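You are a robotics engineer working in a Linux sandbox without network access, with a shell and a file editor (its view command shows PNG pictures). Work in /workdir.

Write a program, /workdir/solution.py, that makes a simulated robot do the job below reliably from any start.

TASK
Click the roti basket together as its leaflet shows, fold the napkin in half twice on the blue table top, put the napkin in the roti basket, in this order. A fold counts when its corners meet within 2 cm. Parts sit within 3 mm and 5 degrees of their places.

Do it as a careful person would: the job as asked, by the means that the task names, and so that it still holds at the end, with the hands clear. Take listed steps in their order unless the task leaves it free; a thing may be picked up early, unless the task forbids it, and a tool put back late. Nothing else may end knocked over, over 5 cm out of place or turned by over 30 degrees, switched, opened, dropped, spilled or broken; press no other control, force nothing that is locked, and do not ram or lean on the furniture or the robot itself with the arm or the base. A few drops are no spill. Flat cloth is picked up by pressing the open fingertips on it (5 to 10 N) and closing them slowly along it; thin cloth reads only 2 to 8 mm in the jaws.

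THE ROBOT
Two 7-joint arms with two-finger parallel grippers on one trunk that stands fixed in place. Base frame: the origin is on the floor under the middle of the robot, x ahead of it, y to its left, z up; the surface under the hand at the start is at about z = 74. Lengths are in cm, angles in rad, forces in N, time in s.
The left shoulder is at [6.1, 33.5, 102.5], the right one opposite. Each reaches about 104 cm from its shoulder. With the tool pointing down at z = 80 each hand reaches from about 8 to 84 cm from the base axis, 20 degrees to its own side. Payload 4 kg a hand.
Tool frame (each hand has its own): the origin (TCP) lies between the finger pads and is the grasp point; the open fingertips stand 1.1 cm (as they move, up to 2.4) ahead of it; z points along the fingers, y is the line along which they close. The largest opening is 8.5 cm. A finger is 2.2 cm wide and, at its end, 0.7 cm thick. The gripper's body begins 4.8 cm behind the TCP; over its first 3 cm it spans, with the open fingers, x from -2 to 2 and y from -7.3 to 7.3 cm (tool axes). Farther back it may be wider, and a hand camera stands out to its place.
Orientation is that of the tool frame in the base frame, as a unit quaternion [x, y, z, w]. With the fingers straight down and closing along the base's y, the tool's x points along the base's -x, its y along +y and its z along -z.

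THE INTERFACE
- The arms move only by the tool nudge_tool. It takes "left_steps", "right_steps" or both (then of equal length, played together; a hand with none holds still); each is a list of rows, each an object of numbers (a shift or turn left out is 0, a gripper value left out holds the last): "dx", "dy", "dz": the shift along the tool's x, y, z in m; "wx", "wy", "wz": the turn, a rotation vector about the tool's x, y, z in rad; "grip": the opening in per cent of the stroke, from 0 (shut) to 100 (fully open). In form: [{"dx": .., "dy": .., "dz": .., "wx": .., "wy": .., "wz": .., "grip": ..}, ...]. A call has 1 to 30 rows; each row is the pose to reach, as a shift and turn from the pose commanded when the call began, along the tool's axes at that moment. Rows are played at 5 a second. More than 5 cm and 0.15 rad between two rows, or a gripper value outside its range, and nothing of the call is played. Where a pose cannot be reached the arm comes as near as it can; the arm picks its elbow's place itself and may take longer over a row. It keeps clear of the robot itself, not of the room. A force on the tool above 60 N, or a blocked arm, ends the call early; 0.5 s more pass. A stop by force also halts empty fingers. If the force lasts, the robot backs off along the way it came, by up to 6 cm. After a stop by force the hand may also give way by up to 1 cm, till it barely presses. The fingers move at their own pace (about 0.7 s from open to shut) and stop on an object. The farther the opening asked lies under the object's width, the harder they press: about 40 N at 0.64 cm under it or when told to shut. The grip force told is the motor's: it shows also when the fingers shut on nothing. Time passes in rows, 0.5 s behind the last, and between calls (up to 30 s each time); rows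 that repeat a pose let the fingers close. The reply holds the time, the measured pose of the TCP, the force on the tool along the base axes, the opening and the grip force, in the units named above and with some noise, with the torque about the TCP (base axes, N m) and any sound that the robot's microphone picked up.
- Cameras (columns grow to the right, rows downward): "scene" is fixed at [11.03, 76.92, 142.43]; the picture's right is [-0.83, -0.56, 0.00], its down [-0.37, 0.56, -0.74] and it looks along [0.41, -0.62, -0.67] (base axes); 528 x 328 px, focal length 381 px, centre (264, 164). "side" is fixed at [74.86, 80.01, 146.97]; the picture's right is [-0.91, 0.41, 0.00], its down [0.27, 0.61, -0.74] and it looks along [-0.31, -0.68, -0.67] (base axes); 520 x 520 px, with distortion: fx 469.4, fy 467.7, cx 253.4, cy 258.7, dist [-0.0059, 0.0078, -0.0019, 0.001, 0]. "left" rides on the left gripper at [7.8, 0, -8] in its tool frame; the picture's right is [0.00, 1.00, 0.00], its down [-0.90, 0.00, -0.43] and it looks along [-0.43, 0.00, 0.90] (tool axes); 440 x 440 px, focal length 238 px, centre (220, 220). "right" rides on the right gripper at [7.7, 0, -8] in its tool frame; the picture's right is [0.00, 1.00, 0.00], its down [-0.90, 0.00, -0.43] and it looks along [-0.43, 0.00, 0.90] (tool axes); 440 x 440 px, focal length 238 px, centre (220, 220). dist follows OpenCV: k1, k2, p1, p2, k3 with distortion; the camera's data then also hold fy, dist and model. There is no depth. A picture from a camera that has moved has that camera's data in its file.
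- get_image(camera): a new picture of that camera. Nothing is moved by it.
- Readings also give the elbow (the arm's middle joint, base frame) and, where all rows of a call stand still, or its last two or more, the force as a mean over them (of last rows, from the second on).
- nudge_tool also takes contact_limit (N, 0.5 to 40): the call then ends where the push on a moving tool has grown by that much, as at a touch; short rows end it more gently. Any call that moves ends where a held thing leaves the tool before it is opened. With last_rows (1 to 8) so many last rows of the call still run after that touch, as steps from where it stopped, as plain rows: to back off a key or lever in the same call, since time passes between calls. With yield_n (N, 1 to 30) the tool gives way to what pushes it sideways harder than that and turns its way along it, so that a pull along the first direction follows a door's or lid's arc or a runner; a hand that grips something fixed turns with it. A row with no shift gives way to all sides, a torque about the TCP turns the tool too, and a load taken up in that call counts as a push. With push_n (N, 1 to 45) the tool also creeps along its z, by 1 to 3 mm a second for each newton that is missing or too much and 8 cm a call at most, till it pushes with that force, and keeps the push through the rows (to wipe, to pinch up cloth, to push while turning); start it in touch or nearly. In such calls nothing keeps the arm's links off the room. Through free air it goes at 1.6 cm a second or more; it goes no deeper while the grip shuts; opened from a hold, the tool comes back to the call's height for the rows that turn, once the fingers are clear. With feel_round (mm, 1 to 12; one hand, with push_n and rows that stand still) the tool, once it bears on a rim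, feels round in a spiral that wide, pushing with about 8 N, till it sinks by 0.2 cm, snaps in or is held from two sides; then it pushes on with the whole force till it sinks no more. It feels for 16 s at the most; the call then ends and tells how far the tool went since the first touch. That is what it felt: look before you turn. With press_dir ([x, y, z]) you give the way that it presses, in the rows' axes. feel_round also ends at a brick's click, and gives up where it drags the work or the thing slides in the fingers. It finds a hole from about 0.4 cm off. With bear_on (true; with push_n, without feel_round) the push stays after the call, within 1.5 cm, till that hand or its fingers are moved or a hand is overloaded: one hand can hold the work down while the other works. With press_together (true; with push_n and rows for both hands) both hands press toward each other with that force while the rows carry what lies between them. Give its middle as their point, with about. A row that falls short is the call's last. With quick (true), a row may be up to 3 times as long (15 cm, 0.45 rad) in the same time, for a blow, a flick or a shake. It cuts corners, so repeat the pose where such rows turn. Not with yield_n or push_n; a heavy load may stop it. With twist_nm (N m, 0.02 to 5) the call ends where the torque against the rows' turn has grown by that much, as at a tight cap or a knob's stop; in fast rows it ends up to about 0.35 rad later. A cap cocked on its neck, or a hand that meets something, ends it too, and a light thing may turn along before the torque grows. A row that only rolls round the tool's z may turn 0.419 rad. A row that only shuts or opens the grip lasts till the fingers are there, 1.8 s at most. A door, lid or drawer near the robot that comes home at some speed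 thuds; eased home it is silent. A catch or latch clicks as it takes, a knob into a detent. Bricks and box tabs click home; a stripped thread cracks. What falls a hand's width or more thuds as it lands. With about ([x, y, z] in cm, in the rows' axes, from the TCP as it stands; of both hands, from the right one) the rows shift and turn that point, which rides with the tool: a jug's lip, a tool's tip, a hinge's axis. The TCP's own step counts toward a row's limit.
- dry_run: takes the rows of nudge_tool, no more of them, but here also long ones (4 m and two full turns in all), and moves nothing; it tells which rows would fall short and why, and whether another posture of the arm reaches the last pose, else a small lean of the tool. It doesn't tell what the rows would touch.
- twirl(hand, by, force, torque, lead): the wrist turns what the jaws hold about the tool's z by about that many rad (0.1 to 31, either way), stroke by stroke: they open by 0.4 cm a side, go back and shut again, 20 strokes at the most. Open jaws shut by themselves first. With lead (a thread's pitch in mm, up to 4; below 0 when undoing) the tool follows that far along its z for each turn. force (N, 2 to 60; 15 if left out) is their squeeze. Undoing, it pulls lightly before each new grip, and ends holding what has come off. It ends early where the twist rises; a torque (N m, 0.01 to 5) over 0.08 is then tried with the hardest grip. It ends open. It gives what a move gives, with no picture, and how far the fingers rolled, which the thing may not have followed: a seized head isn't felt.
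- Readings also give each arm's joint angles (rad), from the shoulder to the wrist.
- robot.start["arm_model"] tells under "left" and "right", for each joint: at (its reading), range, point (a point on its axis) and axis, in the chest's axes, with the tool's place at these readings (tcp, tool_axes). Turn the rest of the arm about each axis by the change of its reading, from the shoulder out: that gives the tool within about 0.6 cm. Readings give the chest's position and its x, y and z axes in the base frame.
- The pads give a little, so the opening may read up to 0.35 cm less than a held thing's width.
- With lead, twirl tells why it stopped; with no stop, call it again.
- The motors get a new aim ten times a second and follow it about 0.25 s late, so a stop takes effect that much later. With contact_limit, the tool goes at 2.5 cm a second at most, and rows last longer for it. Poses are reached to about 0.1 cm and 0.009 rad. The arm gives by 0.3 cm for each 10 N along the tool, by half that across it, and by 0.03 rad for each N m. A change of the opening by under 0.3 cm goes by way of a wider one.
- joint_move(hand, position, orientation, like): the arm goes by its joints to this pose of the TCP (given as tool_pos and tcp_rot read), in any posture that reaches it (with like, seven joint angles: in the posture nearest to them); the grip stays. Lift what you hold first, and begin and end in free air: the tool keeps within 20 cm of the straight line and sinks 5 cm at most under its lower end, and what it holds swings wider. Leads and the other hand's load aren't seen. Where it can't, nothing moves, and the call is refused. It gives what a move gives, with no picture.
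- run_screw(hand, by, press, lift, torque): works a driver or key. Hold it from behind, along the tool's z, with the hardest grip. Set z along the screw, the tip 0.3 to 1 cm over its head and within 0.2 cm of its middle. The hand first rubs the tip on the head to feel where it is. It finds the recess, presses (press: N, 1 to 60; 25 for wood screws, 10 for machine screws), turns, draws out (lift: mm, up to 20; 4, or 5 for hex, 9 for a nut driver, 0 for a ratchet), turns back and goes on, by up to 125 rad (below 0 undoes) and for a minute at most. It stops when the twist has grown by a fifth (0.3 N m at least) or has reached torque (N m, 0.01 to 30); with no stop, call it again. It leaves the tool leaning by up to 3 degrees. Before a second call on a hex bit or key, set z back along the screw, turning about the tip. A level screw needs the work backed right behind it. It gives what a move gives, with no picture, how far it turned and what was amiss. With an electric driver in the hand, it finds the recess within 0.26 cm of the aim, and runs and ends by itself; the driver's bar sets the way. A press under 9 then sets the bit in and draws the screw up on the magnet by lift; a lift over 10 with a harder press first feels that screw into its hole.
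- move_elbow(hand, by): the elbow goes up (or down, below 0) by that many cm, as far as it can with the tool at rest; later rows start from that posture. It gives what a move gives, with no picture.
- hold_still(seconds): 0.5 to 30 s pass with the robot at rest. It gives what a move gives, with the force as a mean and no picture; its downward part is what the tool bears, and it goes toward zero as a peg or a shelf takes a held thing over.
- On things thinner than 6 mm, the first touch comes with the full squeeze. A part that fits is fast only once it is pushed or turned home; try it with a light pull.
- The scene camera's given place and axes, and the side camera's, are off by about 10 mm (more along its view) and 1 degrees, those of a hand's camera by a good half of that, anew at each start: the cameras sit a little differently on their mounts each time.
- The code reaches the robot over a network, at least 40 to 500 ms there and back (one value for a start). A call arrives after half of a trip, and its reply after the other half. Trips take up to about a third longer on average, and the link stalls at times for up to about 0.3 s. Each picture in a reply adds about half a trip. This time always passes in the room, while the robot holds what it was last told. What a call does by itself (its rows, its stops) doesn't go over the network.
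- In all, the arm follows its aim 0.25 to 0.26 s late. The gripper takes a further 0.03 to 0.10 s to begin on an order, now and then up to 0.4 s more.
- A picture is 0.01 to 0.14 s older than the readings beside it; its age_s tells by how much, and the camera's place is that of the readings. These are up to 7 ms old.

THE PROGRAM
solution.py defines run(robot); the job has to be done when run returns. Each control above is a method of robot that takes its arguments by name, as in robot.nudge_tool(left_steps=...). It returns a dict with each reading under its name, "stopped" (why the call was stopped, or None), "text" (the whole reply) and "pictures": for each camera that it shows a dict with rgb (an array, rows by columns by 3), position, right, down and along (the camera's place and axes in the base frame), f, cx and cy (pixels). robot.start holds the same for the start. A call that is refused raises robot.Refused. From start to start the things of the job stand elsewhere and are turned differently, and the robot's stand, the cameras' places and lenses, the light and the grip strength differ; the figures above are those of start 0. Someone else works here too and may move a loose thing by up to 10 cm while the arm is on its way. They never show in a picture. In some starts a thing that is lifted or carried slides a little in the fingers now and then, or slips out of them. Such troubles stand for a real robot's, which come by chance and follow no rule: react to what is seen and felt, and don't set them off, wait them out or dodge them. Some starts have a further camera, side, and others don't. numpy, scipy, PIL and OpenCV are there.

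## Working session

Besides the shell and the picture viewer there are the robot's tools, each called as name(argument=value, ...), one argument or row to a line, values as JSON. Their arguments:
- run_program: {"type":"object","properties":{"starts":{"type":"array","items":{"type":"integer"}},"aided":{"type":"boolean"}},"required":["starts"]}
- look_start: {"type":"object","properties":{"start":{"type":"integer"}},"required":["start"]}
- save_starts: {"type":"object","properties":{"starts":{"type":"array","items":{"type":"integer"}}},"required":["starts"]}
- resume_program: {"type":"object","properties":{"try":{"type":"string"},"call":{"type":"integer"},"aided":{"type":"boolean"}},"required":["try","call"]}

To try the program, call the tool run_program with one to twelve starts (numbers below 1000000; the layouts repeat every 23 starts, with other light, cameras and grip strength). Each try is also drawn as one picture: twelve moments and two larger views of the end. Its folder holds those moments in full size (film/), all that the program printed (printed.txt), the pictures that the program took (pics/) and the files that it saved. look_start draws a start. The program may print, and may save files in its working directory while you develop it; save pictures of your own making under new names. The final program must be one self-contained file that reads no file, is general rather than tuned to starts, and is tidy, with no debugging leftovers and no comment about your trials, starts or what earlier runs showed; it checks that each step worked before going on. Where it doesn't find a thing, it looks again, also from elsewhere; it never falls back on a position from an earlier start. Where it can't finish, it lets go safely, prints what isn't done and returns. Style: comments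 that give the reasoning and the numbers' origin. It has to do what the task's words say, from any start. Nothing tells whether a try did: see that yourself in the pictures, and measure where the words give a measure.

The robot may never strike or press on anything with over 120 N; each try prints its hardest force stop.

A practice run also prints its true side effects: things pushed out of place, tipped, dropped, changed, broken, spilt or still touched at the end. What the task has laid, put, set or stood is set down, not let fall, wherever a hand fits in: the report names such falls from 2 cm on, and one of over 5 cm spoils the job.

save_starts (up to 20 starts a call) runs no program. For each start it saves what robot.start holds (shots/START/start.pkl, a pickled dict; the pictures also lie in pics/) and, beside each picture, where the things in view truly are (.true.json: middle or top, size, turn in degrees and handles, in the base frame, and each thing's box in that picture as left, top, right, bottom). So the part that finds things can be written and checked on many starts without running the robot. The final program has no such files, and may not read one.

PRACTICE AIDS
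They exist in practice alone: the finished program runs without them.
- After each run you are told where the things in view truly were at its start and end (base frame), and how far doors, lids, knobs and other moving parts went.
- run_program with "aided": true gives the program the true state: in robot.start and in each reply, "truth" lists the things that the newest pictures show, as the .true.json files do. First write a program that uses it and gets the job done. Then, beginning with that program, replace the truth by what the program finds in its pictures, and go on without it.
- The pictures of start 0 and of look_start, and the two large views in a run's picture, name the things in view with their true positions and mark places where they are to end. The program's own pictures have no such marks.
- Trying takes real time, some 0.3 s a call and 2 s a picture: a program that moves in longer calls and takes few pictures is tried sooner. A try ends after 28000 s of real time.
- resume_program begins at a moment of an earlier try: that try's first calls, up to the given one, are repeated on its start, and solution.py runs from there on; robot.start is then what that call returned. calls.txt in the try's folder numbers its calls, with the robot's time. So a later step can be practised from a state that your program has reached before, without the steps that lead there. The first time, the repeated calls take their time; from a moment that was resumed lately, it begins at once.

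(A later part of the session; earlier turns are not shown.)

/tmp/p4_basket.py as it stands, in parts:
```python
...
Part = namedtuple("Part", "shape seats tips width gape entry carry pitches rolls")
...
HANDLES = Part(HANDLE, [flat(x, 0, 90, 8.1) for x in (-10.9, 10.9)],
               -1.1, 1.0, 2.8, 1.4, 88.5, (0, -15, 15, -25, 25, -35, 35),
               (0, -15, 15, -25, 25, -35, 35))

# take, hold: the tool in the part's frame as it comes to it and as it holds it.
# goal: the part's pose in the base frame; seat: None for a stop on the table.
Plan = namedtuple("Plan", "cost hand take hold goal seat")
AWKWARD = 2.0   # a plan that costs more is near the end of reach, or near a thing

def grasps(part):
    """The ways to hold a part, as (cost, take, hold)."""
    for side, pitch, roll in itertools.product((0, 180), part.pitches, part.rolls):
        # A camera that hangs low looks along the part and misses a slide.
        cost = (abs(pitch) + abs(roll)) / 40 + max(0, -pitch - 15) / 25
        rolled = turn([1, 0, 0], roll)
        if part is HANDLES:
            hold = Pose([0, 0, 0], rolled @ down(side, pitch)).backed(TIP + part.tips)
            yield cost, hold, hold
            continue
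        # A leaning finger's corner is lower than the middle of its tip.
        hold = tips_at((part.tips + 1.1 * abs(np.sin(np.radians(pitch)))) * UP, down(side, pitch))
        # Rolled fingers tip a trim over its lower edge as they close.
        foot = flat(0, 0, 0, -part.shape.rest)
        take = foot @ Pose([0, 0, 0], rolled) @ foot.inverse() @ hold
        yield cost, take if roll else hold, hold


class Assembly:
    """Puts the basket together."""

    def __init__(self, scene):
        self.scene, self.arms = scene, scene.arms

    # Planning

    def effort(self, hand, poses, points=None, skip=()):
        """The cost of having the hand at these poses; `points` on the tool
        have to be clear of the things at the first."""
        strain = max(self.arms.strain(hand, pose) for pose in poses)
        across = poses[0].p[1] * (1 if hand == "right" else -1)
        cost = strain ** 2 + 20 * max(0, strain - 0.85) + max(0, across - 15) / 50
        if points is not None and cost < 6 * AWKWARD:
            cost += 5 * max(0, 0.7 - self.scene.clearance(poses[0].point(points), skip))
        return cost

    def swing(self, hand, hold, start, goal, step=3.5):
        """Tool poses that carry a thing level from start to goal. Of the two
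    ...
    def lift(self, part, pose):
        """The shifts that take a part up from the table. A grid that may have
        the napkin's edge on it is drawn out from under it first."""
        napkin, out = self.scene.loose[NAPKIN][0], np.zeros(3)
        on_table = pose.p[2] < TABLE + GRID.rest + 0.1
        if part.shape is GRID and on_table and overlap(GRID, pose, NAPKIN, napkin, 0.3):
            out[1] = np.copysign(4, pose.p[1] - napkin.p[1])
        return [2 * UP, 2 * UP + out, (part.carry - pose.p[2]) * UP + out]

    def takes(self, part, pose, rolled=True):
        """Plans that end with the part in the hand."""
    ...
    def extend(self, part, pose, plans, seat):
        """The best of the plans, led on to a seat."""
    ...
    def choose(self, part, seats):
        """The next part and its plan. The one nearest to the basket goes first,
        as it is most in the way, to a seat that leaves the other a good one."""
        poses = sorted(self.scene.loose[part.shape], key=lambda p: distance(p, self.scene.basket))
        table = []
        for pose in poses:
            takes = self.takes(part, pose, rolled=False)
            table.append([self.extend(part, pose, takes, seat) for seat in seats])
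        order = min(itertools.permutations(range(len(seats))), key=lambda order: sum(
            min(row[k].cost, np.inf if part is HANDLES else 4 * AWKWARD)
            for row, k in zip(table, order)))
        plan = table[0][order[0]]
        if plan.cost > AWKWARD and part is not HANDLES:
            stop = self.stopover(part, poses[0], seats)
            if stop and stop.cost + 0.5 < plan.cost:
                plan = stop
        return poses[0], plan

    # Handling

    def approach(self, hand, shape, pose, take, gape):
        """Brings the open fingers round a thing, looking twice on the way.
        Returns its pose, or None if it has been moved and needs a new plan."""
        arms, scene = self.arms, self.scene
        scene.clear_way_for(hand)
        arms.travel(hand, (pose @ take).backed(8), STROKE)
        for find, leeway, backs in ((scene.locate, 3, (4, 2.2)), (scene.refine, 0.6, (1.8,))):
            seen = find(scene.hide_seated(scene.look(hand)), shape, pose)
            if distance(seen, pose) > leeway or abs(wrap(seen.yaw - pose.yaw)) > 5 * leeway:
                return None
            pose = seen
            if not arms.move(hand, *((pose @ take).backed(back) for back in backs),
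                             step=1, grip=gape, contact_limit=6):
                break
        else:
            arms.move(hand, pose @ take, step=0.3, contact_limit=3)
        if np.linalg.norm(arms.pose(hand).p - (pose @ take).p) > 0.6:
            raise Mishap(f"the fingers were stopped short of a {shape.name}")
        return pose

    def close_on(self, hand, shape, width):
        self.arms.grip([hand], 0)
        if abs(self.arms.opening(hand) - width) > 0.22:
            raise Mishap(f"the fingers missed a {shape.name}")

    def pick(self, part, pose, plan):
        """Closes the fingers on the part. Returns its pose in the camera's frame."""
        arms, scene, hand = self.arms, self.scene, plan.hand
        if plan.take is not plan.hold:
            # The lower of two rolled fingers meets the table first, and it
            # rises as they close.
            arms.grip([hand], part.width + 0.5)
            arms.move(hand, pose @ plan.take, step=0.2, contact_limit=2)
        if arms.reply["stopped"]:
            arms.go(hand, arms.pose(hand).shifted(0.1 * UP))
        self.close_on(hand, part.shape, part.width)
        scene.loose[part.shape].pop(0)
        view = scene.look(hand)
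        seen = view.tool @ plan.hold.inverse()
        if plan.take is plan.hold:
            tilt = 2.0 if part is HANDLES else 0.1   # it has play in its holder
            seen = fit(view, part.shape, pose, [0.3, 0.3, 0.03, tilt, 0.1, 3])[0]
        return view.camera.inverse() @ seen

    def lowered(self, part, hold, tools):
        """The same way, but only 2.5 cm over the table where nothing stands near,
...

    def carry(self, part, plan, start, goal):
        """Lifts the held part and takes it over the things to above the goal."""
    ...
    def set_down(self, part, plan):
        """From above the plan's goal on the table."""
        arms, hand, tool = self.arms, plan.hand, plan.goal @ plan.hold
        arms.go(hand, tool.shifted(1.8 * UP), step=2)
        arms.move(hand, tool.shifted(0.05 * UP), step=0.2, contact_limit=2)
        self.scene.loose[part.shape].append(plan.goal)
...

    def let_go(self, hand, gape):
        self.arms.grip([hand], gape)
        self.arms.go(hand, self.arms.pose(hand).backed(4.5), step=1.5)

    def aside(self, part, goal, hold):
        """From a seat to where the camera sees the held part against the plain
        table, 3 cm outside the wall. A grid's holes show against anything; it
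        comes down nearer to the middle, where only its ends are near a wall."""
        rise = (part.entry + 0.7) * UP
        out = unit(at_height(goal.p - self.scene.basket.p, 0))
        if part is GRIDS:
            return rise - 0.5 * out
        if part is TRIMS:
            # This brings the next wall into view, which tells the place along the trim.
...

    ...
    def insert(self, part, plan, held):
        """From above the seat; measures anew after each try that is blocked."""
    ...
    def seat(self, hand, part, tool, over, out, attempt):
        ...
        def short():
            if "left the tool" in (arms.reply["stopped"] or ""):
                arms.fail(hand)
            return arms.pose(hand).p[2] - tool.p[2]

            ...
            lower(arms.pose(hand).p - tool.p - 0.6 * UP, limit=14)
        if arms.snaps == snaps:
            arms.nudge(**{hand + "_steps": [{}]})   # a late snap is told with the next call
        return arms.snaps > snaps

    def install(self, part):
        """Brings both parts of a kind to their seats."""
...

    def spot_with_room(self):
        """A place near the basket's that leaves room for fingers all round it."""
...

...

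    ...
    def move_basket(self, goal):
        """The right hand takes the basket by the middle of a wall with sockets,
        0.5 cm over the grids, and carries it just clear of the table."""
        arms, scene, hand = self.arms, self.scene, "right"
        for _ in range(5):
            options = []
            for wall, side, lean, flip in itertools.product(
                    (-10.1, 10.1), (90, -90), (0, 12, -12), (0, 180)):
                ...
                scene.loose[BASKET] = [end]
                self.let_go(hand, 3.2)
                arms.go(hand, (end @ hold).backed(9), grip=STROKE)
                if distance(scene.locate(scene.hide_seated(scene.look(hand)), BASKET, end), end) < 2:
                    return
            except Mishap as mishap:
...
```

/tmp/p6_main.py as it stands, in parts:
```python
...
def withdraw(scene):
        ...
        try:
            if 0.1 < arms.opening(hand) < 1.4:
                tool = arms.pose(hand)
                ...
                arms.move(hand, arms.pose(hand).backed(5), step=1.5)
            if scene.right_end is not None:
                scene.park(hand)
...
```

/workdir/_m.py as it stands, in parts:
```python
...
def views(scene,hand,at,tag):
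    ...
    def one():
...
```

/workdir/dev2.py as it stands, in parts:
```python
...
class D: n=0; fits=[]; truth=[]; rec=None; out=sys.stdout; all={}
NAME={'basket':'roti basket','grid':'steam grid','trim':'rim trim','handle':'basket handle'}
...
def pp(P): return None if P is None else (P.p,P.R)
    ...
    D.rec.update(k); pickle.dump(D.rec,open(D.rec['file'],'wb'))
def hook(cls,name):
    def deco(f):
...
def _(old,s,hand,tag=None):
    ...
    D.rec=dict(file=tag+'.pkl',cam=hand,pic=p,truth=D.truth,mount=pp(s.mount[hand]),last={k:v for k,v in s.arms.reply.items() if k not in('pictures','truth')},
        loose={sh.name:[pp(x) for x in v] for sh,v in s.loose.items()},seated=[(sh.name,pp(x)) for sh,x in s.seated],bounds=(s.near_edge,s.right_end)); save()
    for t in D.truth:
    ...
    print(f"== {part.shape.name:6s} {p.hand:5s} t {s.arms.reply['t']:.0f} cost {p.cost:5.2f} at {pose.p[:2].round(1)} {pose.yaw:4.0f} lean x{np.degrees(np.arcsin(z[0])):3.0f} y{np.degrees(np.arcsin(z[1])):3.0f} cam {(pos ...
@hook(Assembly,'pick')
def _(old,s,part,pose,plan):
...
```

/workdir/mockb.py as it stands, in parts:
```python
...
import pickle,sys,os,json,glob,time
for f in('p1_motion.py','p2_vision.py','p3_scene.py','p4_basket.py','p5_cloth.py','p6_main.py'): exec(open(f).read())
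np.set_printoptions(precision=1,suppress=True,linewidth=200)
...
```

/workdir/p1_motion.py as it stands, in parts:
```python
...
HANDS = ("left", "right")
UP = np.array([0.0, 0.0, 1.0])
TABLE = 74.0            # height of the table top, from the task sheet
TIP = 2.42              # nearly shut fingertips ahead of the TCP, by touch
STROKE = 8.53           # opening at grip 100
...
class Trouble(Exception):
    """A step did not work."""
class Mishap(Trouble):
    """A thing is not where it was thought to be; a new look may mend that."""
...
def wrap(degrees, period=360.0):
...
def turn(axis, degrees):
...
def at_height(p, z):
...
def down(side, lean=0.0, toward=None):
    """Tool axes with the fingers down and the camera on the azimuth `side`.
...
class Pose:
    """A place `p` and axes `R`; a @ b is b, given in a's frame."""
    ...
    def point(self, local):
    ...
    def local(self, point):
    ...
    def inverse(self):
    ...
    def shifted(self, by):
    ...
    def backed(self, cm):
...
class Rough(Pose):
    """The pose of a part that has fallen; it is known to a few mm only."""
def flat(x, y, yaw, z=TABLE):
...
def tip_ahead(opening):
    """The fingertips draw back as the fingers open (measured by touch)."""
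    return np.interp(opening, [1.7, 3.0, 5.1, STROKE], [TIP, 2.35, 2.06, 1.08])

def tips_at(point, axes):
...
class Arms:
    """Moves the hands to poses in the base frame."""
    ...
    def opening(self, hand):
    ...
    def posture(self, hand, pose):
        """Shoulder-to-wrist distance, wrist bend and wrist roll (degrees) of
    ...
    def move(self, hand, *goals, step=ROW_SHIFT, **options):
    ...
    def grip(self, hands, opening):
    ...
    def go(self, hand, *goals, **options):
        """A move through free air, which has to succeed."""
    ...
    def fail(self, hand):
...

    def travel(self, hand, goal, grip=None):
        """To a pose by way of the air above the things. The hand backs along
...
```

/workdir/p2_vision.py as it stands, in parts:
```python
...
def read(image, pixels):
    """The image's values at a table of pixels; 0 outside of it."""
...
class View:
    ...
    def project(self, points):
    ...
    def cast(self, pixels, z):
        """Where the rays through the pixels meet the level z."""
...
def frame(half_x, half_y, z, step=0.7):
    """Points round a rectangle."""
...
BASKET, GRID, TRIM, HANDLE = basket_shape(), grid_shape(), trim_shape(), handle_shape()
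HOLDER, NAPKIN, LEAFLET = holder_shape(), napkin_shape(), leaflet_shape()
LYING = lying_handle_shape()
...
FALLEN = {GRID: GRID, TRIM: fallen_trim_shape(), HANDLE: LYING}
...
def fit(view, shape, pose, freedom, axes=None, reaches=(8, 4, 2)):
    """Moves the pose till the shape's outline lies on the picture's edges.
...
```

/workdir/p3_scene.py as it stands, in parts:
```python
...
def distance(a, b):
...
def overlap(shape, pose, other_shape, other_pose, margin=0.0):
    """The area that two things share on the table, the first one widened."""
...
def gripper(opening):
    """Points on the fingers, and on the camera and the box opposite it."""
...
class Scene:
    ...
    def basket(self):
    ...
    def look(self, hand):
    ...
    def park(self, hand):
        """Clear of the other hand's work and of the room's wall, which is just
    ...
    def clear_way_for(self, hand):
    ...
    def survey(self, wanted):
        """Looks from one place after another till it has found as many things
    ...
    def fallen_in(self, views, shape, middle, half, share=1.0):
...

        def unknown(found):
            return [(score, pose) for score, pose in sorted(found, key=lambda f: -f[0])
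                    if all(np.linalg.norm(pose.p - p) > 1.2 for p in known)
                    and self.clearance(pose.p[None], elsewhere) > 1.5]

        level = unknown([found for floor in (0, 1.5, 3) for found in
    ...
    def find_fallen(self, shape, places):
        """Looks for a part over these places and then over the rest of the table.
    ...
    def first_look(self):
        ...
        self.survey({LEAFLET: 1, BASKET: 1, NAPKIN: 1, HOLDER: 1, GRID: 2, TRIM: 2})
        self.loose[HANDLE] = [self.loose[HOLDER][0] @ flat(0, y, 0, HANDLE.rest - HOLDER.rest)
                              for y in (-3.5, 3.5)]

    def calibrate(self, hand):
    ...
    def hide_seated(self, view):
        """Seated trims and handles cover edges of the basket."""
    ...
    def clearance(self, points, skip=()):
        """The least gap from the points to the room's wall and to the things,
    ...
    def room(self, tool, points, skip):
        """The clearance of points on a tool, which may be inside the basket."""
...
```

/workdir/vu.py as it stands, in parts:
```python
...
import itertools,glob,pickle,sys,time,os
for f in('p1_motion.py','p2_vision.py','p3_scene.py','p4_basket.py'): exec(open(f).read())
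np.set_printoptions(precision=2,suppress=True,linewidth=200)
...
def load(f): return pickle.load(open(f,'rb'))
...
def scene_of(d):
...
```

View /workdir/v.png

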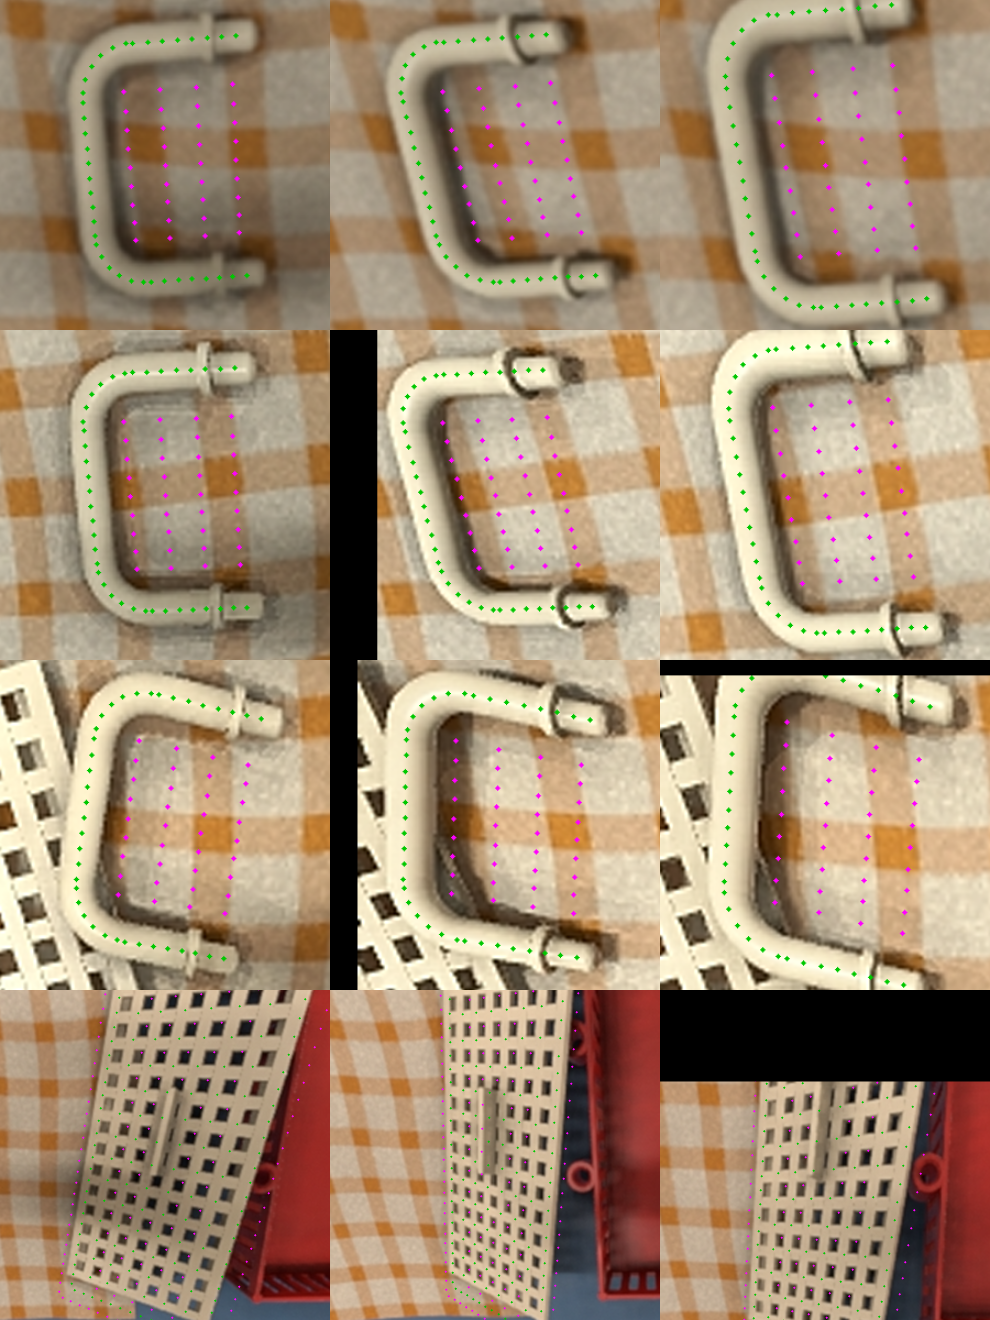

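```bash
cd /workdir && cat > ed.py <<'EOF'
def sub(f,a,b,n=1):
    s=open(f).read(); assert s.count(a)>=1,(f,a); assert n!=1 or s.count(a)==1,(f,a,s.count(a)); open(f,'w').write(s.replace(a,b))
def cut(f,a,b,new):
    s=open(f).read(); i=s.index(a); j=s.index(b,i) if b else len(s); open(f,'w').write(s[:i]+new+s[j:])
EOF
python - <<'EOF'
from ed import *
sub('p1_motion.py','[1.7, 3.0, 5.1, STROKE], [TIP, 2.35, 2.06, 1.08]','[1.7, 3.0, 5.1, 7.3, STROKE], [TIP, 2.35, 2.06, 1.54, 1.08]')
sub('p3_scene.py','''        def unknown(found):
            return [(score, pose) for score, pose in sorted(found, key=lambda f: -f[0])
                    if all(np.linalg.norm(pose.p - p) > 1.2 for p in known)
                    and self.clearance(pose.p[None], elsewhere) > 1.5]
''','''        def is_new(pose):
            pixel = views[0].project(pose.p)
            gaps = [np.linalg.norm(views[0].cast(pixel, p[2]) - p) for p in known]
            return min([*gaps, self.clearance(pose.p[None], elsewhere)]) > 1.3

        def unknown(found):
            return sorted((f for f in found if is_new(f[1])), key=lambda f: -f[0])
''')
f='p4_basket.py'
sub(f,'''               (0, -15, 15, -25, 25, -35, 35))
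''','''               (0, -15, 15, -25, 25, -35, 35))
# A handle that has fallen on its side is taken across both legs.
LYING_HANDLES = Part(LYING, [], -0.5, 7.35, STROKE, 0, 85.0, (0, -15, 15, -30, 30), (0,))
# Its usual frame in that of the lying one; its collars lift the legs by 3 degrees.
RIGHTED = Pose([-2.15, 0, -0.1], turn([0, 1, 0], -3) @ [[0, 0, -1], [-1, 0, 0], [0, 1, 0]])
''')
sub(f,'''        hold = tips_at((part.tips + 1.1 * abs(np.sin(np.radians(pitch)))) * UP, down(side, pitch))
''','''        tips = (part.tips + 1.1 * abs(np.sin(np.radians(pitch)))) * UP
        if part is LYING_HANDLES:
            tips[0] = -0.5  # clear of the collars
        hold = Pose(tips, down(side, pitch)).backed(tip_ahead(part.width))
''')
sub(f,'self.scene.clearance(poses[0].point(points), skip))','self.scene.room(poses[0], points, skip))')
sub(f,'''        on_table = pose.p[2] < TABLE + GRID.rest + 0.1
''','''        on_table = pose.p[2] < TABLE + GRID.rest + 0.1 and not isinstance(pose, Rough)
''')
sub(f,'''        """The next part and its plan. The one nearest to the basket goes first,
        as it is most in the way, to a seat that leaves the other a good one."""
        poses = sorted(self.scene.loose[part.shape], key=lambda p: distance(p, self.scene.basket))
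''','''        """The next part and its plan. A fallen one or else the one nearest to the
        basket goes first, as it is most in the way, to a seat that leaves the
        other a good one."""
        poses = sorted(self.scene.loose[part.shape],
                       key=lambda p: (not isinstance(p, Rough), distance(p, self.scene.basket)))
''')
sub(f,'''        return poses[0], plan

''','''        return poses[0], plan

    def choose_lying(self):
        """A lying handle and the plan that brings it between the hands, legs to
        the left. There it is set down unless it is held for handing over."""
        scene, part = self.scene, LYING_HANDLES
        pose = scene.loose[LYING][0]
        spot = Rough([48, scene.basket.p[1] + 30, TABLE + LYING.rest + 0.1], turn(UP, 90))
        plans = [plan._replace(goal=spot, cost=plan.cost + 2 * AWKWARD * (not hands_over(plan))
                               + self.swing(plan.hand, plan.hold, pose, spot, 12)[0] / 2)
                 for plan in self.takes(part, pose)]
        return pose, min(plans, key=lambda plan: plan.cost)

''')
sub(f,'''class Assembly:''','''def hands_over(plan):
    """Whether a lying handle is held so that the right hand can get at its bar."""
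    return plan.hand == "left" and np.allclose(plan.hold.R, down(0))


class Assembly:''')
cut(f,'    def approach(self','    def lowered(self','''    def approach(self, hand, shape, pose, take, gape):
        """Brings the open fingers round a thing, looking twice on the way.
        Returns its pose, or None if it has been moved and needs a new plan."""
        arms, scene = self.arms, self.scene
        arms.travel(hand, (pose @ take).backed(8), STROKE)
        for find, leeway, backs in ((scene.locate, 3, (4, 2.2)), (scene.refine, 0.6, (1.8,))):
            seen = find(scene.hide_seated(scene.look(hand)), shape, pose)
            if distance(seen, pose) > leeway or abs(wrap(seen.yaw - pose.yaw)) > 5 * leeway:
                return None
            pose = seen
            if not arms.move(hand, *((pose @ take).backed(back) for back in backs),
                             step=1, grip=gape, contact_limit=6):
                break
        else:
            arms.move(hand, pose @ take, step=0.3, contact_limit=3)
        if np.linalg.norm(arms.pose(hand).p - (pose @ take).p) > 0.6:
            raise Mishap(f"the fingers were stopped short of a {shape.name}")
        return pose

    def feel_for(self, part, pose, plan):
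        """The same for a fallen part. Its height is the least sure, so the fingers
        go on till they touch what it lies on, or a grid's plate."""
        arms, hand, tool = self.arms, plan.hand, pose @ plan.take
        stretch = tip_ahead(part.width) - tip_ahead(part.gape)   # as they close
        beyond = 0 if part is HANDLES else 0.6 + stretch
        arms.travel(hand, tool.backed(8), part.gape)
        if arms.move(hand, tool.backed(1.8), step=1, contact_limit=6):
            arms.move(hand, tool.backed(-beyond), step=0.2, contact_limit=2)
        if tool.local(arms.pose(hand).p)[2] < -0.8:
            raise Mishap(f"the fingers were stopped short of a {part.shape.name}")
        if beyond:
            arms.go(hand, arms.pose(hand).backed(0.15 + stretch))
        return pose

    def check_hold(self, hand, shape, width):
        if abs(self.arms.opening(hand) - width) > 0.22:
            raise Mishap(f"the fingers have no hold of the {shape.name}")

    def close_on(self, hand, shape, width):
        self.arms.grip([hand], 0)
        self.check_hold(hand, shape, width)

    def pick(self, part, pose, plan):
        """Closes the fingers on the part. Returns its pose in the camera's frame."""
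        arms, scene, hand = self.arms, self.scene, plan.hand
        if plan.take is not plan.hold:
            # The lower of two rolled fingers meets the table first, and it
            # rises as they close.
            arms.grip([hand], part.width + 0.5)
            arms.move(hand, pose @ plan.take, step=0.2, contact_limit=2)
        if arms.reply["stopped"]:
            arms.go(hand, arms.pose(hand).shifted(0.1 * UP))
        self.close_on(hand, part.shape, part.width)
        scene.forget(pose)
        view = scene.look(hand)
        seen = view.tool @ plan.hold.inverse()
        if plan.take is plan.hold and not isinstance(pose, Rough):
            tilt = 2.0 if part is HANDLES else 0.1   # it has play in its holder
            seen = fit(view, part.shape, pose, [0.3, 0.3, 0.03, tilt, 0.1, 3])[0]
        return view.camera.inverse() @ seen

''')
sub(f,'''        arms, hand, tool = self.arms, plan.hand, plan.goal @ plan.hold
''','''        arms, hand, tool = self.arms, plan.hand, plan.goal @ plan.hold
        self.check_hold(hand, part.shape, part.width)
''')
sub(f,'''    def aside(self, part''','''    def put_down(self, hand):
        """Lowers whatever the hand may still hold till it touches, and lets go."""
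        arms = self.arms
        if arms.opening(hand) < STROKE - 0.5:
            if arms.reply[hand + "_grasp_force"] > 10 and arms.opening(hand) > 0.1:
                tool = arms.pose(hand)
                arms.move(hand, Pose(at_height(tool.p, TABLE), tool.R), step=0.4, contact_limit=2)
            self.let_go(hand, min(STROKE, max(2.4, arms.opening(hand) + 1.2)))

    def hand_over(self, giving, seats):
        """The left hand tips a lying handle's bar up, and the right one takes it.
        Each leans by 45 degrees. Returns what the right hand goes on with."""
        arms, scene = self.arms, self.scene
        if scene.loose[HANDLE]:
            needed = self.choose(HANDLES, seats)[1].seat
            seats = [seat for seat in seats if seat is not needed]
        tipped = giving.goal.shifted(4.5 * UP) @ Pose([0, 0, 0], turn([0, 1, 0], 45))
        arms.go("left", tipped @ giving.hold, step=1)
        self.check_hold("left", LYING, LYING_HANDLES.width)
        pose = arms.pose("left") @ giving.hold.inverse() @ RIGHTED
        pose = Rough(pose.p, pose.R)
        plans = [Plan(0, "right", hold, hold, None, None)
                 for cost, _, hold in grasps(HANDLES) if cost == 0]
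        plan = min((self.extend(HANDLES, pose, plans, seat) for seat in seats),
                   key=lambda plan: plan.cost)
        try:
            held = self.pick(HANDLES, self.feel_for(HANDLES, pose, plan), plan)
        except Mishap:
            self.let_go("right", HANDLES.gape)
            raise
        self.let_go("left", STROKE)
        scene.park("left")
        return pose, plan, held

    def aside(self, part''')
sub(f,'''            view = scene.look(hand)
            held = self.measure_held''','''            self.check_hold(hand, part.shape, part.width)
            view = scene.look(hand)
            held = self.measure_held''')
sub(f,'''            if "left the tool" in (arms.reply["stopped"] or ""):
                arms.fail(hand)
''','''            if arms.snaps == snaps:
                self.check_hold(hand, part.shape, part.width)
''')
cut(f,'    def install(self','    def spot_with_room','''    def bring(self, part, pose, plan, seats):
        """Takes a part to the plan's goal."""
        self.scene.clear_way_for(plan.hand)
        if isinstance(pose, Rough):
            self.feel_for(part, pose, plan)
        else:
            pose = self.approach(plan.hand, part.shape, pose, plan.take, part.gape)
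            if pose is None:
                return
        held = self.pick(part, pose, plan)
        if not plan.seat:
            self.carry(part, plan, pose, plan.goal)
            if part is not LYING_HANDLES or not hands_over(plan):
                return self.set_down(part, plan)
            part, (pose, plan, held) = HANDLES, self.hand_over(plan, seats)
        self.carry(part, plan, pose, plan.goal.shifted(self.aside(part, plan.goal, plan.hold)))
        self.insert(part, plan, held)

    def recover(self, part, origin, seats):
        """Finds a part that was missed at `origin` or lost on the way from it."""
        scene = self.scene
        last = min(map(self.arms.pose, HANDS), key=lambda tool: tool.p[2])
        for hand in HANDS[::-1]:
            self.put_down(hand)
        # It lands up to 20 cm before the place where the hand comes to a stop.
        way = origin.p - last.p
        places = [last.p + way * min(1, 7 / np.linalg.norm(way)), last.p + way / 2, origin.p]
        shape = FALLEN[part.shape]
        pose = scene.find_fallen(shape, [*places, scene.basket.p])
        if pose:
            scene.loose[LYING if shape is LYING else part.shape].append(pose)
        elif part is HANDLES:
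            # It may stand upright, loose in the sockets or back in the holder.
            loose = [scene.basket.shifted(0.4 * UP) @ seat for seat in seats]
            free = [slot for slot in scene.slots()
                    if all(distance(slot, other) > 2 for other in scene.loose[HANDLE])]
            scene.loose[HANDLE].append(min([Rough(pose.p, pose.R) for pose in loose] + free,
                                           key=lambda pose: distance(pose, last)))
        else:
            raise Trouble(f"a {shape.name} is nowhere to be seen")

    def install(self, part):
        """Brings both parts of a kind to their seats."""
        scene, shape = self.scene, part.shape
        for _ in range(14):
            taken = [seat for _, seat in scene.seated]
            seats = [seat for seat in part.seats if seat not in taken]
            if not seats:
                return
            lying = bool(scene.loose[LYING])
            pose, plan = self.choose_lying() if lying else self.choose(part, seats)
            on_table = pose.p[2] < TABLE + shape.rest + 0.5 and distance(pose, scene.basket) > 10
            if plan.cost > 2.5 * AWKWARD and on_table and overlap(shape, pose, BASKET, scene.basket, 4):
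                self.move_basket(self.spot_with_room())
                continue
            if plan.cost > 6 * AWKWARD:
                raise Trouble(f"a {shape.name} is out of reach")
            others = [other for other in scene.loose[shape] if other is not pose]
            try:
                self.bring(LYING_HANDLES if lying else part, pose, plan, seats)
            except Mishap as mishap:
                print(f"{mishap}; looking again")
                scene.loose[shape], scene.loose[LYING] = others, []
                self.recover(part, pose, seats)
        raise Trouble(f"the {shape.name}s could not be put in")

''')
sub(f,'''        arms, scene, hand = self.arms, self.scene, "right"
        for _ in range(5):
''','''        arms, scene, hand = self.arms, self.scene, "right"
        scene.clear_way_for(hand)
        for _ in range(5):
''')
sub(f,'''                self.let_go(hand, 3.2)
                scene.survey({BASKET: 1})
''','''                self.let_go(hand, 3.2)
                scene.survey({BASKET: 1})
                scene.clear_way_for(hand)
''')
sub('p3_scene.py','''        self.loose[HANDLE] = [self.loose[HOLDER][0] @ flat(0, y, 0, HANDLE.rest - HOLDER.rest)
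                              for y in (-3.5, 3.5)]
''','''        self.loose[HANDLE] = self.slots()

    def slots(self):
        """Where the handles stand in their holder."""
        return [self.loose[HOLDER][0] @ flat(0, y, 0, HANDLE.rest - HOLDER.rest)
                for y in (-3.5, 3.5)]

    def forget(self, pose):
        for poses in self.loose.values():
            poses[:] = [other for other in poses if other is not pose]
''')
EOF
grep -n "def gripper" -A8 p3_scene.py; grep -h "left the tool" runs/0[345]*/log.txt | head -30 | cut -c1-220; grep -h -B1 -A12 "left the tool" runs/049_start12/calls.txt | head -40
```

```text
37:def gripper(opening):
38-    """Points on the fingers, and on the camera and the box opposite it."""
39-    backs, gap = np.arange(0, 11.0), opening / 2
40-    widths = np.interp(backs, (0, 3.7, 4.9, 8.6), (gap + 0.7, gap + 1.2, gap + 3.2, 6.6))
41-    sides = [spread((-1.2, 1.2), (-y, y), TIP - back) for back, y in zip(backs, widths)]
42-    housing = [spread((-5.9, 0, 5, 10.1), (-4.5, 0, 4.5), -back) for back in (7.5, 13)]
43-    return np.vstack(sides + housing)
44-
45-
    ! l 163.7 [53.53 12.01 84.18] F [0.2, -0.6, -3.1] stopped in row 2 (left hand): the held thing left the tool; the commanded pose is now the  []
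    ! r 105.2 [55.25 14.16 79.45] F [0.2, 0.4, 0.7] stopped in row 1 (right hand): the held thing left the tool; the commanded pose is now the []
    ! l 183.0 [53.66 13.98 81.63] F [0.2, 0.6, -2.8] stopped in row 3 (left hand): the held thing left the tool; the commanded pose is now the  []
    ! r 164.0 [47.58 -8.18 84.34] F [2.2, -1.4, -0.2] stopped in row 12 (right hand): the held thing left the tool; the commanded pose is now th []
    ! r 197.9 [47.18 -1.84 79.73] F [0.0, 0.2, -0.2] stopped in row 12 (right hand): the held thing left the tool; the commanded pose is now th []
    ! r 158.8 [47.22 -1.4  84.39] F [0.5, -3.3, -1.2] stopped in row 9 (right hand): the held thing left the tool; the commanded pose is now the []
    ! l 368.8 [60.61 23.75 89.85] F [-0.4, -1.2, -0.1] stopped in row 7 (left hand): the held thing left the tool; the commanded pose is now the  []
    ! r 166.1 [50.83  3.23 84.44] F [0.9, -2.0, 0.1] stopped in row 9 (right hand): the held thing left the tool; the commanded pose is now the []
    ! l 195.2 [53.26 14.05 77.42] F [-0.4, 0.3, 0.0] stopped in row 3 (right hand): the held thing left the tool; the commanded pose is now the []
    ! r 102.9 [49.3  11.38 84.65] F [1.1, -1.1, 0.6] stopped in row 8 (right hand): the held thing left the tool; the commanded pose is now the []
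    ! l 184.2 [48.44 20.87 84.6 ] F [0.1, -1.1, 0.1] stopped in row 11 (left hand): the held thing left the tool; the commanded pose is now the []
    ! r 108.2 [ 44.43 -20.14  84.48] F [-0.6, -0.7, 0.2] stopped in row 19 (right hand): the held thing left the tool; the commanded pose is now th []
    ! l 337.4 [48.45 13.23 89.64] F [-1.7, -1.8, 0.8] stopped in row 14 (left hand): the held thing left the tool; the commanded pose is now the []
    ! l 146.7 [47.97 43.72 79.49] F [0.1, -0.2, -0.6] stopped in row 5 (left hand): the held thing left the tool; the commanded pose is now the  []
    ! l 210.1 [48.5  17.97 84.24] F [-1.1, -0.7, -0.3] stopped in row 1 (left hand): the held thing left the tool; the commanded pose is now the  []
    ! r 110.0 [55.26 14.07 79.6 ] F [-0.3, 0.0, -0.6] stopped in row 5 (right hand): the held thing left the tool; the commanded pose is now the []
    ! l 382.3 [61.15  5.47 89.62] F [-1.9, -3.8, -0.8] stopped in row 13 (left hand): the held thing left the tool; the commanded pose is now the []
    ! r 100.8 [ 46.08 -14.92  84.58] F [0.8, -3.2, 0.4] stopped in row 15 (right hand): the held thing left the tool; the commanded pose is now th []
    ! r 140.7 [ 46.43 -19.07  84.38] F [0.8, -4.2, -0.6] stopped in row 6 (right hand): the held thing left the tool; the commanded pose is now the []
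    ! r 117.0 [ 55.97 -42.42  82.84] F [0.9, 0.1, -0.1] stopped in row 1 (right hand): the held thing left the tool; the commanded pose is now the []
    ! r 248.4 [ 66.13 -36.73  81.99] F [-0.1, 0.7, -0.1] stopped in row 2 (right hand): the held thing left the tool; the commanded pose is now the []
    ! l 239.1 [55.09  8.5  76.54] F [-0.3, -0.9, 2.1] stopped in row 6 (right hand): the held thing left the tool; the commanded pose is now the []
    ! l 137.2 [51.15 40.96 79.59] F [0.7, 0.9, -0.2] stopped in row 1 (left hand): the held thing left the tool; the commanded pose is now the  []
    ! l 172.8 [49.13 20.09 79.15] F [-0.2, 0.8, 0.1] stopped in row 3 (left hand): the held thing left the tool; the commanded pose is now the  []
    ! r 196.8 [ 53.38 -10.87  84.46] F [2.1, -3.7, -0.1] stopped in row 13 (right hand): the held thing left the tool; the commanded pose is now th []
    ! r 217.2 [ 52.97 -11.75  79.72] F [0.7, -0.7, 0.0] stopped in row 9 (right hand): the held thing left the tool; the commanded pose is now the []
    ! r 167.2 [ 55.72 -36.84  84.61] F [-0.1, 0.5, 0.2] stopped in row 20 (right hand): the held thing left the tool; the commanded pose is now th []
    ! l 154.3 [51.4  40.92 79.58] F [-0.1, 0.4, 0.6] stopped in row 1 (left hand): the held thing left the tool; the commanded pose is now the  []
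    ! l 221.3 [48.96 19.91 79.85] F [-0.1, 0.4, 0.3] stopped in row 9 (left hand): the held thing left the tool; the commanded pose is now the  []
    ! r 170.8 [47.94 20.13 79.44] F [-0.9, 0.7, -0.6] stopped in row 1 (right hand): the held thing left the tool; the commanded pose is now the []
```

```bash
cd /workdir && python - <<'EOF'
from ed import *
f='p4_basket.py'
cut(f,'    def check_hold(self','    def pick(self','''    def check_hold(self, hand, shape, width):
        if self.arms.opening(hand) < width - 0.22:
            raise Mishap(f"the fingers have no hold of the {shape.name}")

    def close_on(self, hand, shape, width):
        self.arms.grip([hand], 0)
        if abs(self.arms.opening(hand) - width) > 0.22:
            raise Mishap(f"the fingers missed the {shape.name}")

''')
sub(f,'''            if arms.snaps == snaps:
                self.check_hold(hand, part.shape, part.width)
''','''            if arms.snaps == snaps:
                if "left the tool" in (arms.reply["stopped"] or ""):
                    arms.fail(hand)
                self.check_hold(hand, part.shape, part.width)
''')
cut(f,'    def let_go(self','    def hand_over','')
s=open(f).read().replace('self.let_go(','self.arms.let_go(').replace('self.put_down(','self.arms.put_down('); open(f,'w').write(s)
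s=open('p1_motion.py').read()
s=s.replace('''    def travel(self''','''    def let_go(self, hand, gape):
        self.grip([hand], gape)
        self.go(hand, self.pose(hand).backed(4.5), step=1.5)

    def put_down(self, hand):
        """Lowers whatever the hand may still hold till it touches, and lets go."""
        if self.opening(hand) < STROKE - 0.5:
            if self.reply[hand + "_grasp_force"] > 10 and self.opening(hand) > 0.1:
                tool = self.pose(hand)
                self.move(hand, Pose(at_height(tool.p, TABLE), tool.R), step=0.4, contact_limit=2)
            self.let_go(hand, np.clip(self.opening(hand) + 1.2, 2.4, STROKE))

    def travel(self''')
open('p1_motion.py','w').write(s)
cut('p6_main.py','''            if 0.1 < arms.opening''','''            if scene.right_end''','''            arms.put_down(hand)
''')
EOF
grep -n "self.arms.let_go\|self.arms.put_down" p4_basket.py
cat > t56.py <<'EOF'
from vu import *
class R: pass
def arms_of(s):
    p=R(); p.start=pickle.load(open(f'shots/{s%23}/start.pkl','rb')); return Arms(p)
for f in sorted(glob.glob('runs/049_start*/')):
    s=int(f.split('start')[1][:-1]); ds=[load(x) for x in sorted(glob.glob(f+'*_approach_*.pkl'))]
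    ds=[d for d in ds if len(d['seated'])==4 and len(d['loose']['handle'])==2]
    if not ds: continue
    sc=scene_of(ds[-1]); sc.arms=a=arms_of(s); A=Assembly(sc); h=sc.loose[HANDLE].pop(0); out=[]
    for fr in (0.12,.3,.5,.7,1):
        row=''
        for yaw in range(0,360,45):
            p=h.p+fr*(sc.basket.p-h.p); sc.loose[LYING]=[Rough([p[0],p[1],74.65+1.2*(fr==1)],turn(UP,yaw))]; pose,plan=A.choose_lying(); row+=f"{plan.hand[0] if not hands_over(plan) else 'H'}{plan.cost:.0f}".ljust(4)
        out.append(row)
    sc.loose[LYING]=[]; hold=[h for c,_,h in grasps(LYING_HANDLES) if c==0][0]
    tipped=plan.goal.shifted(4.5*UP)@Pose([0,0,0],turn([0,1,0],45)); P=tipped@RIGHTED
    plans=[Plan(0,'right',h,h,None,None) for c,_,h in grasps(HANDLES) if c==0]; E=[A.extend(HANDLES,P,plans,seat) for seat in HANDLES.seats]
    T=tipped@hold
    print(s,'|'.join(out)); print('    spot',plan.goal.p[:2].round(),'giver',np.round(a.posture('left',T)),round(sc.clearance(T.point(gripper(7.3))),1),round(T.point(gripper(7.3))[:,2].min()-74,1),'taker',[(round(e.cost,1),np.round(a.posture('right',P@e.hold)).tolist(),round(float(sc.clearance((P@e.hold).point(gripper(2.8)))),1)) for e in E])
EOF
python t56.py 2>&1 | sed 's/np.float64//g'
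```

```text
285:        self.arms.let_go(hand, part.gape)
306:            self.arms.let_go("right", HANDLES.gape)
308:        self.arms.let_go("left", STROKE)
393:                return self.arms.let_go(hand, part.gape)
454:            self.arms.put_down(hand)
542:                self.arms.let_go(hand, 3.2)
548:                self.arms.let_go(hand, 3.2)
11 H0  H0  H0  l4  l4  H0  H0  H0  |H0  H0  H1  r4  H2  H1  H1  H1  |r4  r4  r4  r4  r4  r4  r4  r4  |r18 r4  r4  r14 r16 r4  r4  r10 |r4  r4  r4  r4  r4  r4  r4  r4  
    spot [ 48. -12.] giver [ 48.  38. -44.] 11.0 3.8 taker [((0.0), [42.0, 54.0, -63.0], 4.7), ((0.0), [42.0, 54.0, -63.0], 4.7)]
14 H0  H0  H0  H1  l4  H0  H0  H0  |H0  H0  H0  l4  l4  H0  H0  H0  |H0  H0  H0  r4  H1  H1  H0  H0  |r16 r4  r4  r12 r12 r4  r4  r8  |r4  r4  r4  r4  r4  r4  r4  r4  
    spot [48. -5.] giver [ 45.  42. -37.] 12.3 3.8 taker [((0.0), [43.0, 50.0, -60.0], 4.9), ((0.0), [43.0, 50.0, -60.0], 4.9)]
15 H0  H0  H0  H2  l4  H0  H0  H0  |H0  H0  H0  l4  l4  H0  H0  H0  |H0  H0  H0  l4  H1  H0  H0  H0  |H13 H1  H1  r12 H14 H1  H1  H6  |r4  r4  r4  r4  r4  r4  r4  r4  
    spot [48. -3.] giver [ 44.  43. -35.] 10.5 3.8 taker [((0.1), [42.0, 49.0, -61.0], 4.3), ((0.0), [42.0, 49.0, -61.0], 4.3)]
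16 H0  H0  H0  H1  l4  H0  H0  H0  |H0  H0  H0  l4  l4  H0  H0  H0  |H0  H0  H0  r4  H1  H1  H0  H0  |H14 r4  r4  r10 r12 r4  r4  r6  |r4  r4  r4  r4  r4  r4  r4  r4  
    spot [48. -6.] giver [ 45.  41. -38.] 13.1 3.8 taker [((0.0), [42.0, 50.0, -62.0], 4.7), ((0.0), [42.0, 50.0, -62.0], 4.7)]
20 H0  H0  H0  H1  l4  H0  H0  H0  |H0  H0  H0  l4  l4  H0  H0  H0  |H0  H0  H0  l4  H1  H0  H0  H0  |H10 H2  H0  l8  H11 H0  H0  H0  |r4  r4  r4  r4  r4  r4  r4  r4  
    spot [48.  0.] giver [ 43.  44. -34.] 10.2 3.8 taker [((0.2), [42.0, 48.0, 120.0], 4.2), ((0.0), [42.0, 48.0, -60.0], 4.2)]
22 H0  H0  H0  H1  l4  H0  H0  H0  |H0  H0  H0  l4  l4  H0  H0  H0  |H0  H0  H0  r4  H1  H1  H0  H0  |r15 r4  r4  r12 r12 r4  r4  r8  |r4  r4  r4  r4  r4  r4  r4  r4  
    spot [48. -5.] giver [ 45.  42. -37.] 12.5 3.8 taker [((0.0), [42.0, 50.0, -62.0], 4.8), ((0.0), [42.0, 50.0, -62.0], 4.8)]
3 H0  H0  H0  H1  l4  H1  H0  H0  |H0  H0  H0  H2  l4  H0  H0  H0  |H0  H0  H0  l4  H3  H0  H0  H0  |r7  r4  r4  l7  r6  r4  r4  r4  |r4  r4  r4  r4  r4  r4  r4  r4  
    spot [48. -2.] giver [ 44.  43. -35.] 14.0 3.8 taker [((0.0), [43.0, 49.0, -60.0], 4.3), ((0.0), [43.0, 49.0, -60.0], 4.3)]
6 H0  H0  H0  H1  l4  H1  H0  H0  |H0  H0  H0  H2  l4  H0  H0  H0  |H0  H0  H0  l4  H3  H1  H0  H0  |r7  r4  r4  r5  r7  r4  r4  r4  |r4  r4  r4  r4  r4  r4  r4  r4  
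    spot [48. -2.] giver [ 44.  43. -35.] 14.7 3.8 taker [((0.0), [42.0, 49.0, -60.0], 4.4), ((0.0), [42.0, 49.0, -60.0], 4.4)]
8 H0  H0  H0  H1  l4  H0  H0  H0  |H0  H0  H0  l4  l4  H0  H0  H0  |H1  H1  H1  r4  H1  H1  H1  H1  |r11 r4  r4  r8  r10 r4  r4  r4  |r4  r4  r4  r4  r4  r4  r4  r4  
    spot [48. -8.] giver [ 46.  40. -40.] 13.3 3.8 taker [((0.0), [42.0, 52.0, -63.0], 4.7), ((0.0), [42.0, 52.0, -63.0], 4.7)]
9 H1  H1  H1  H3  l4  H1  H1  H1  |H2  H2  H4  l4  l4  H4  H2  H1  |r4  r4  r4  r4  r4  r4  r4  r4  |r16 r4  r4  r12 r12 r4  r4  r8  |r4  r4  r4  r4  r4  r4  r4  r4  
    spot [ 48. -10.] giver [ 47.  39. -42.] 15.8 3.8 taker [((0.0), [42.0, 53.0, -62.0], 5.2), ((0.1), [42.0, 53.0, -62.0], 5.2)]
```

```bash
cd /workdir && python - <<'EOF'
from ed import *
f='p4_basket.py'
cut(f,'        plans = [plan._replace(goal=spot','    # Handling','''        plans = [plan._replace(goal=spot, cost=plan.cost + self.swing(
            plan.hand, plan.hold, pose, spot, 12)[0] / 2) for plan in self.takes(part, pose)]
        return pose, min(plans, key=lambda plan: plan.cost - 1.5 * AWKWARD * hands_over(plan))

''')
cut(f,'''        scene, shape = self.scene, part.shape
        for _ in range(14):''','    def spot_with_room','''        scene = self.scene
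        for _ in range(14):
            taken = [seat for _, seat in scene.seated]
            seats = [seat for seat in part.seats if seat not in taken]
            if not seats:
                return
            if scene.loose[LYING]:
                handled, (pose, plan) = LYING_HANDLES, self.choose_lying()
            else:
                handled, (pose, plan) = part, self.choose(part, seats)
            shape = handled.shape
            outside = pose.p[2] < TABLE + shape.rest + 0.6 and distance(pose, scene.basket) > 10
            if plan.cost > 2.5 * AWKWARD and outside and overlap(shape, pose, BASKET, scene.basket, 4):
                self.move_basket(self.spot_with_room())
                continue
            if plan.cost > 6 * AWKWARD:
                raise Trouble(f"a {shape.name} is out of reach")
            others = [other for other in scene.loose[part.shape] if other is not pose]
            try:
                self.bring(handled, pose, plan, seats)
            except Mishap as mishap:
                print(f"{mishap}; looking again")
                scene.loose[part.shape], scene.loose[LYING] = others, []
                self.recover(part, pose, seats)
        raise Trouble(f"the {part.shape.name}s could not be put in")

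''')
sub('dev2.py','''loose={sh.name:[pp(x) for x in v] for sh,v in s.loose.items()}''','''loose={sh.name:[pp(x) for x in v] for sh,v in s.loose.items() if sh is not LYING}''')
sub('dev2.py','''@hook(Assembly,'pick')''','''@hook(Assembly,'choose_lying')
def _(old,s):
    pose,p=old(s); print(f"== lying {p.hand} t {s.arms.reply['t']:.0f} cost {p.cost:.2f} at {pose.p.round(1)} {pose.yaw:.0f} cam {(pose@p.take).yaw:.0f} lean {np.degrees(np.arccos(min(1,-p.take.R[2,2]))):.0f} direct {hands_over(p)}"); return pose,p
_settle=settle
def settle(*a):
    r=_settle(*a); D.settled[id(r[1])]=r[0]; return r
D.settled={}
@hook(Scene,'fallen_in')
def _(old,s,views,shape,middle,half,*a):
    R=old(s,views,shape,middle,half,*a); T=[t for t in D.truth if t['name']==NAME[shape.name] and 'centre' in t]
    print(f"   {D.n:03d} fallen{len(views)} {shape.name} at {middle[:2].round()}",[(round(float(D.settled[id(p)]),2),p.p.round(1).tolist(),round(p.yaw),round(np.degrees(np.arccos(min(1,p.R[2,2]))))) for p in R[:3]],'' if len(views)==1 and R else [(t['centre'],t.get('yaw'),t.get('tilt')) for t in T]); return R
@hook(Assembly,'feel_for')
def _(old,s,part,pose,plan):
    try: return old(s,part,pose,plan)
    finally: print('   felt',(pose@plan.take).local(s.arms.pose(plan.hand).p)); s.scene.look(plan.hand,'felt')
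@hook(Assembly,'pick')''')
EOF
cat > l10.py <<'EOF'
D.drops={}; D.seatdrop={}
def holder_hand(a): return min(HANDS,key=lambda h:a.opening(h))
@hook(Assembly,'lowered')
def _(old,s,part,hold,tools):
    w=old(s,part,hold,tools); a=s.arms
    if D.drops.get(part.shape,0)>0 and (D.rng.random()<0.6 or len(s.scene.seated)%2) and sys._getframe(3).f_locals['plan'].seat:
        D.drops[part.shape]-=1; hand=holder_hand(a); fr=D.rng.uniform(0.05 if part is HANDLES else 0.55,1.1)
        if fr>1.03: D.seatdrop[part.shape]=1; return w
        k=max(1,min(len(w)-1,int(fr*len(w)))); print('FORCED',part.shape.name,round(fr,2))
        a.go(hand,*w[:k]); a.move(hand,*w[k:k+2],grip=3.5); a.grip([hand],0); raise Mishap('forced slip')
    return w
def SEAT(old,s,hand,part,tool,over,out,attempt):
    if D.seatdrop.pop(part.shape,0):
        print('FORCED at seat',part.shape.name); s.arms.move(hand,tool.shifted(over-0.3*UP)); s.arms.grip([hand],3.5); s.arms.go(hand,s.arms.pose(hand).shifted(3*UP)); s.arms.grip([hand],0); raise Mishap('forced slip')
    return old(s,hand,part,tool,over,out,attempt)
_run=run
def run(robot):
    D.rng=np.random.default_rng(int(os.getcwd().split('start')[-1].split('_')[0])); D.drops={GRID:1,TRIM:1,HANDLE:1}
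    _run(robot)
EOF
cat m1.py l10.py > _m.py; sh build.sh _m.py; python - <<'EOF'
import re
s=open('/workdir/dev2.py').read(); print(s[s.index('def hook'):][:200])
EOF
python mockb.py 0 2>&1 | tail -12
```

```text
2100 solution.py
def hook(cls,name):
    def deco(f):
        old=getattr(cls,name); setattr(cls,name,lambda s,*a,**k:f(old,s,*a,**k))
    return deco
@hook(Scene,'look')
def _(old,s,hand,tag=None):
    r=s.arms.robot
  trim   right cost  0.00 at [ 43.7 -29.8]  -89 lean x  0 y  0 cam  -89-> -93 to [ 47.5 -37.4  79. ]  -93  0.1s
  trim   right cost  0.49 at [ 74.8 -32.1]  -77 lean x  0 y  0 cam  103->  87 to [ 67.7 -38.4  79. ]  -93  0.0s
  handle left  cost  1.58 at [68.  26.8]    0 lean x 35 y 12 cam  -10-> -60 to [ 63.7 -27.4  82.1]  -50  0.8s
  handle left  cost  2.15 at [68.  33.8]    0 lean x 35 y-20 cam   16-> -34 to [ 47.  -41.4  82.1]  -50  0.2s
      take [44.9 29.2 99.4] [45.9 29.7 72.5] {'basket': np.float64(35.2), 'leaflet': np.float64(9.1), 'handle': np.float64(39.3)} goal [65.5 28.1 16.3] [65.8 29.3 11.4] leaf [(array([76.5,  4.4, 74. ]), 90)]
Traceback (most recent call last):
  File "/workdir/mockb.py", line 46, in <module>
    A,F=Assembly(sc),Folding(sc); A.install(GRIDS); A.install(TRIMS); A.move_basket(places(sc)[1]); A.install(HANDLES); n0=r.n; F.fold(places(sc)[0]); F.put_in(); print('   cloth',[(k[0]-n0,k[1][0],float(v[0]),v[1].round().tolist(),v[2].round().tolist()) for k,v in r.worst.items() if k[0]>n0 and v[0]>0.9])
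                                                                                                                                ~~~~~~^^^^^^^^^^^^^^^
  File "<string>", line 199, in fold
  File "<string>", line 161, in fold_once
AttributeError: 'R' object has no attribute 'hold_still'
```

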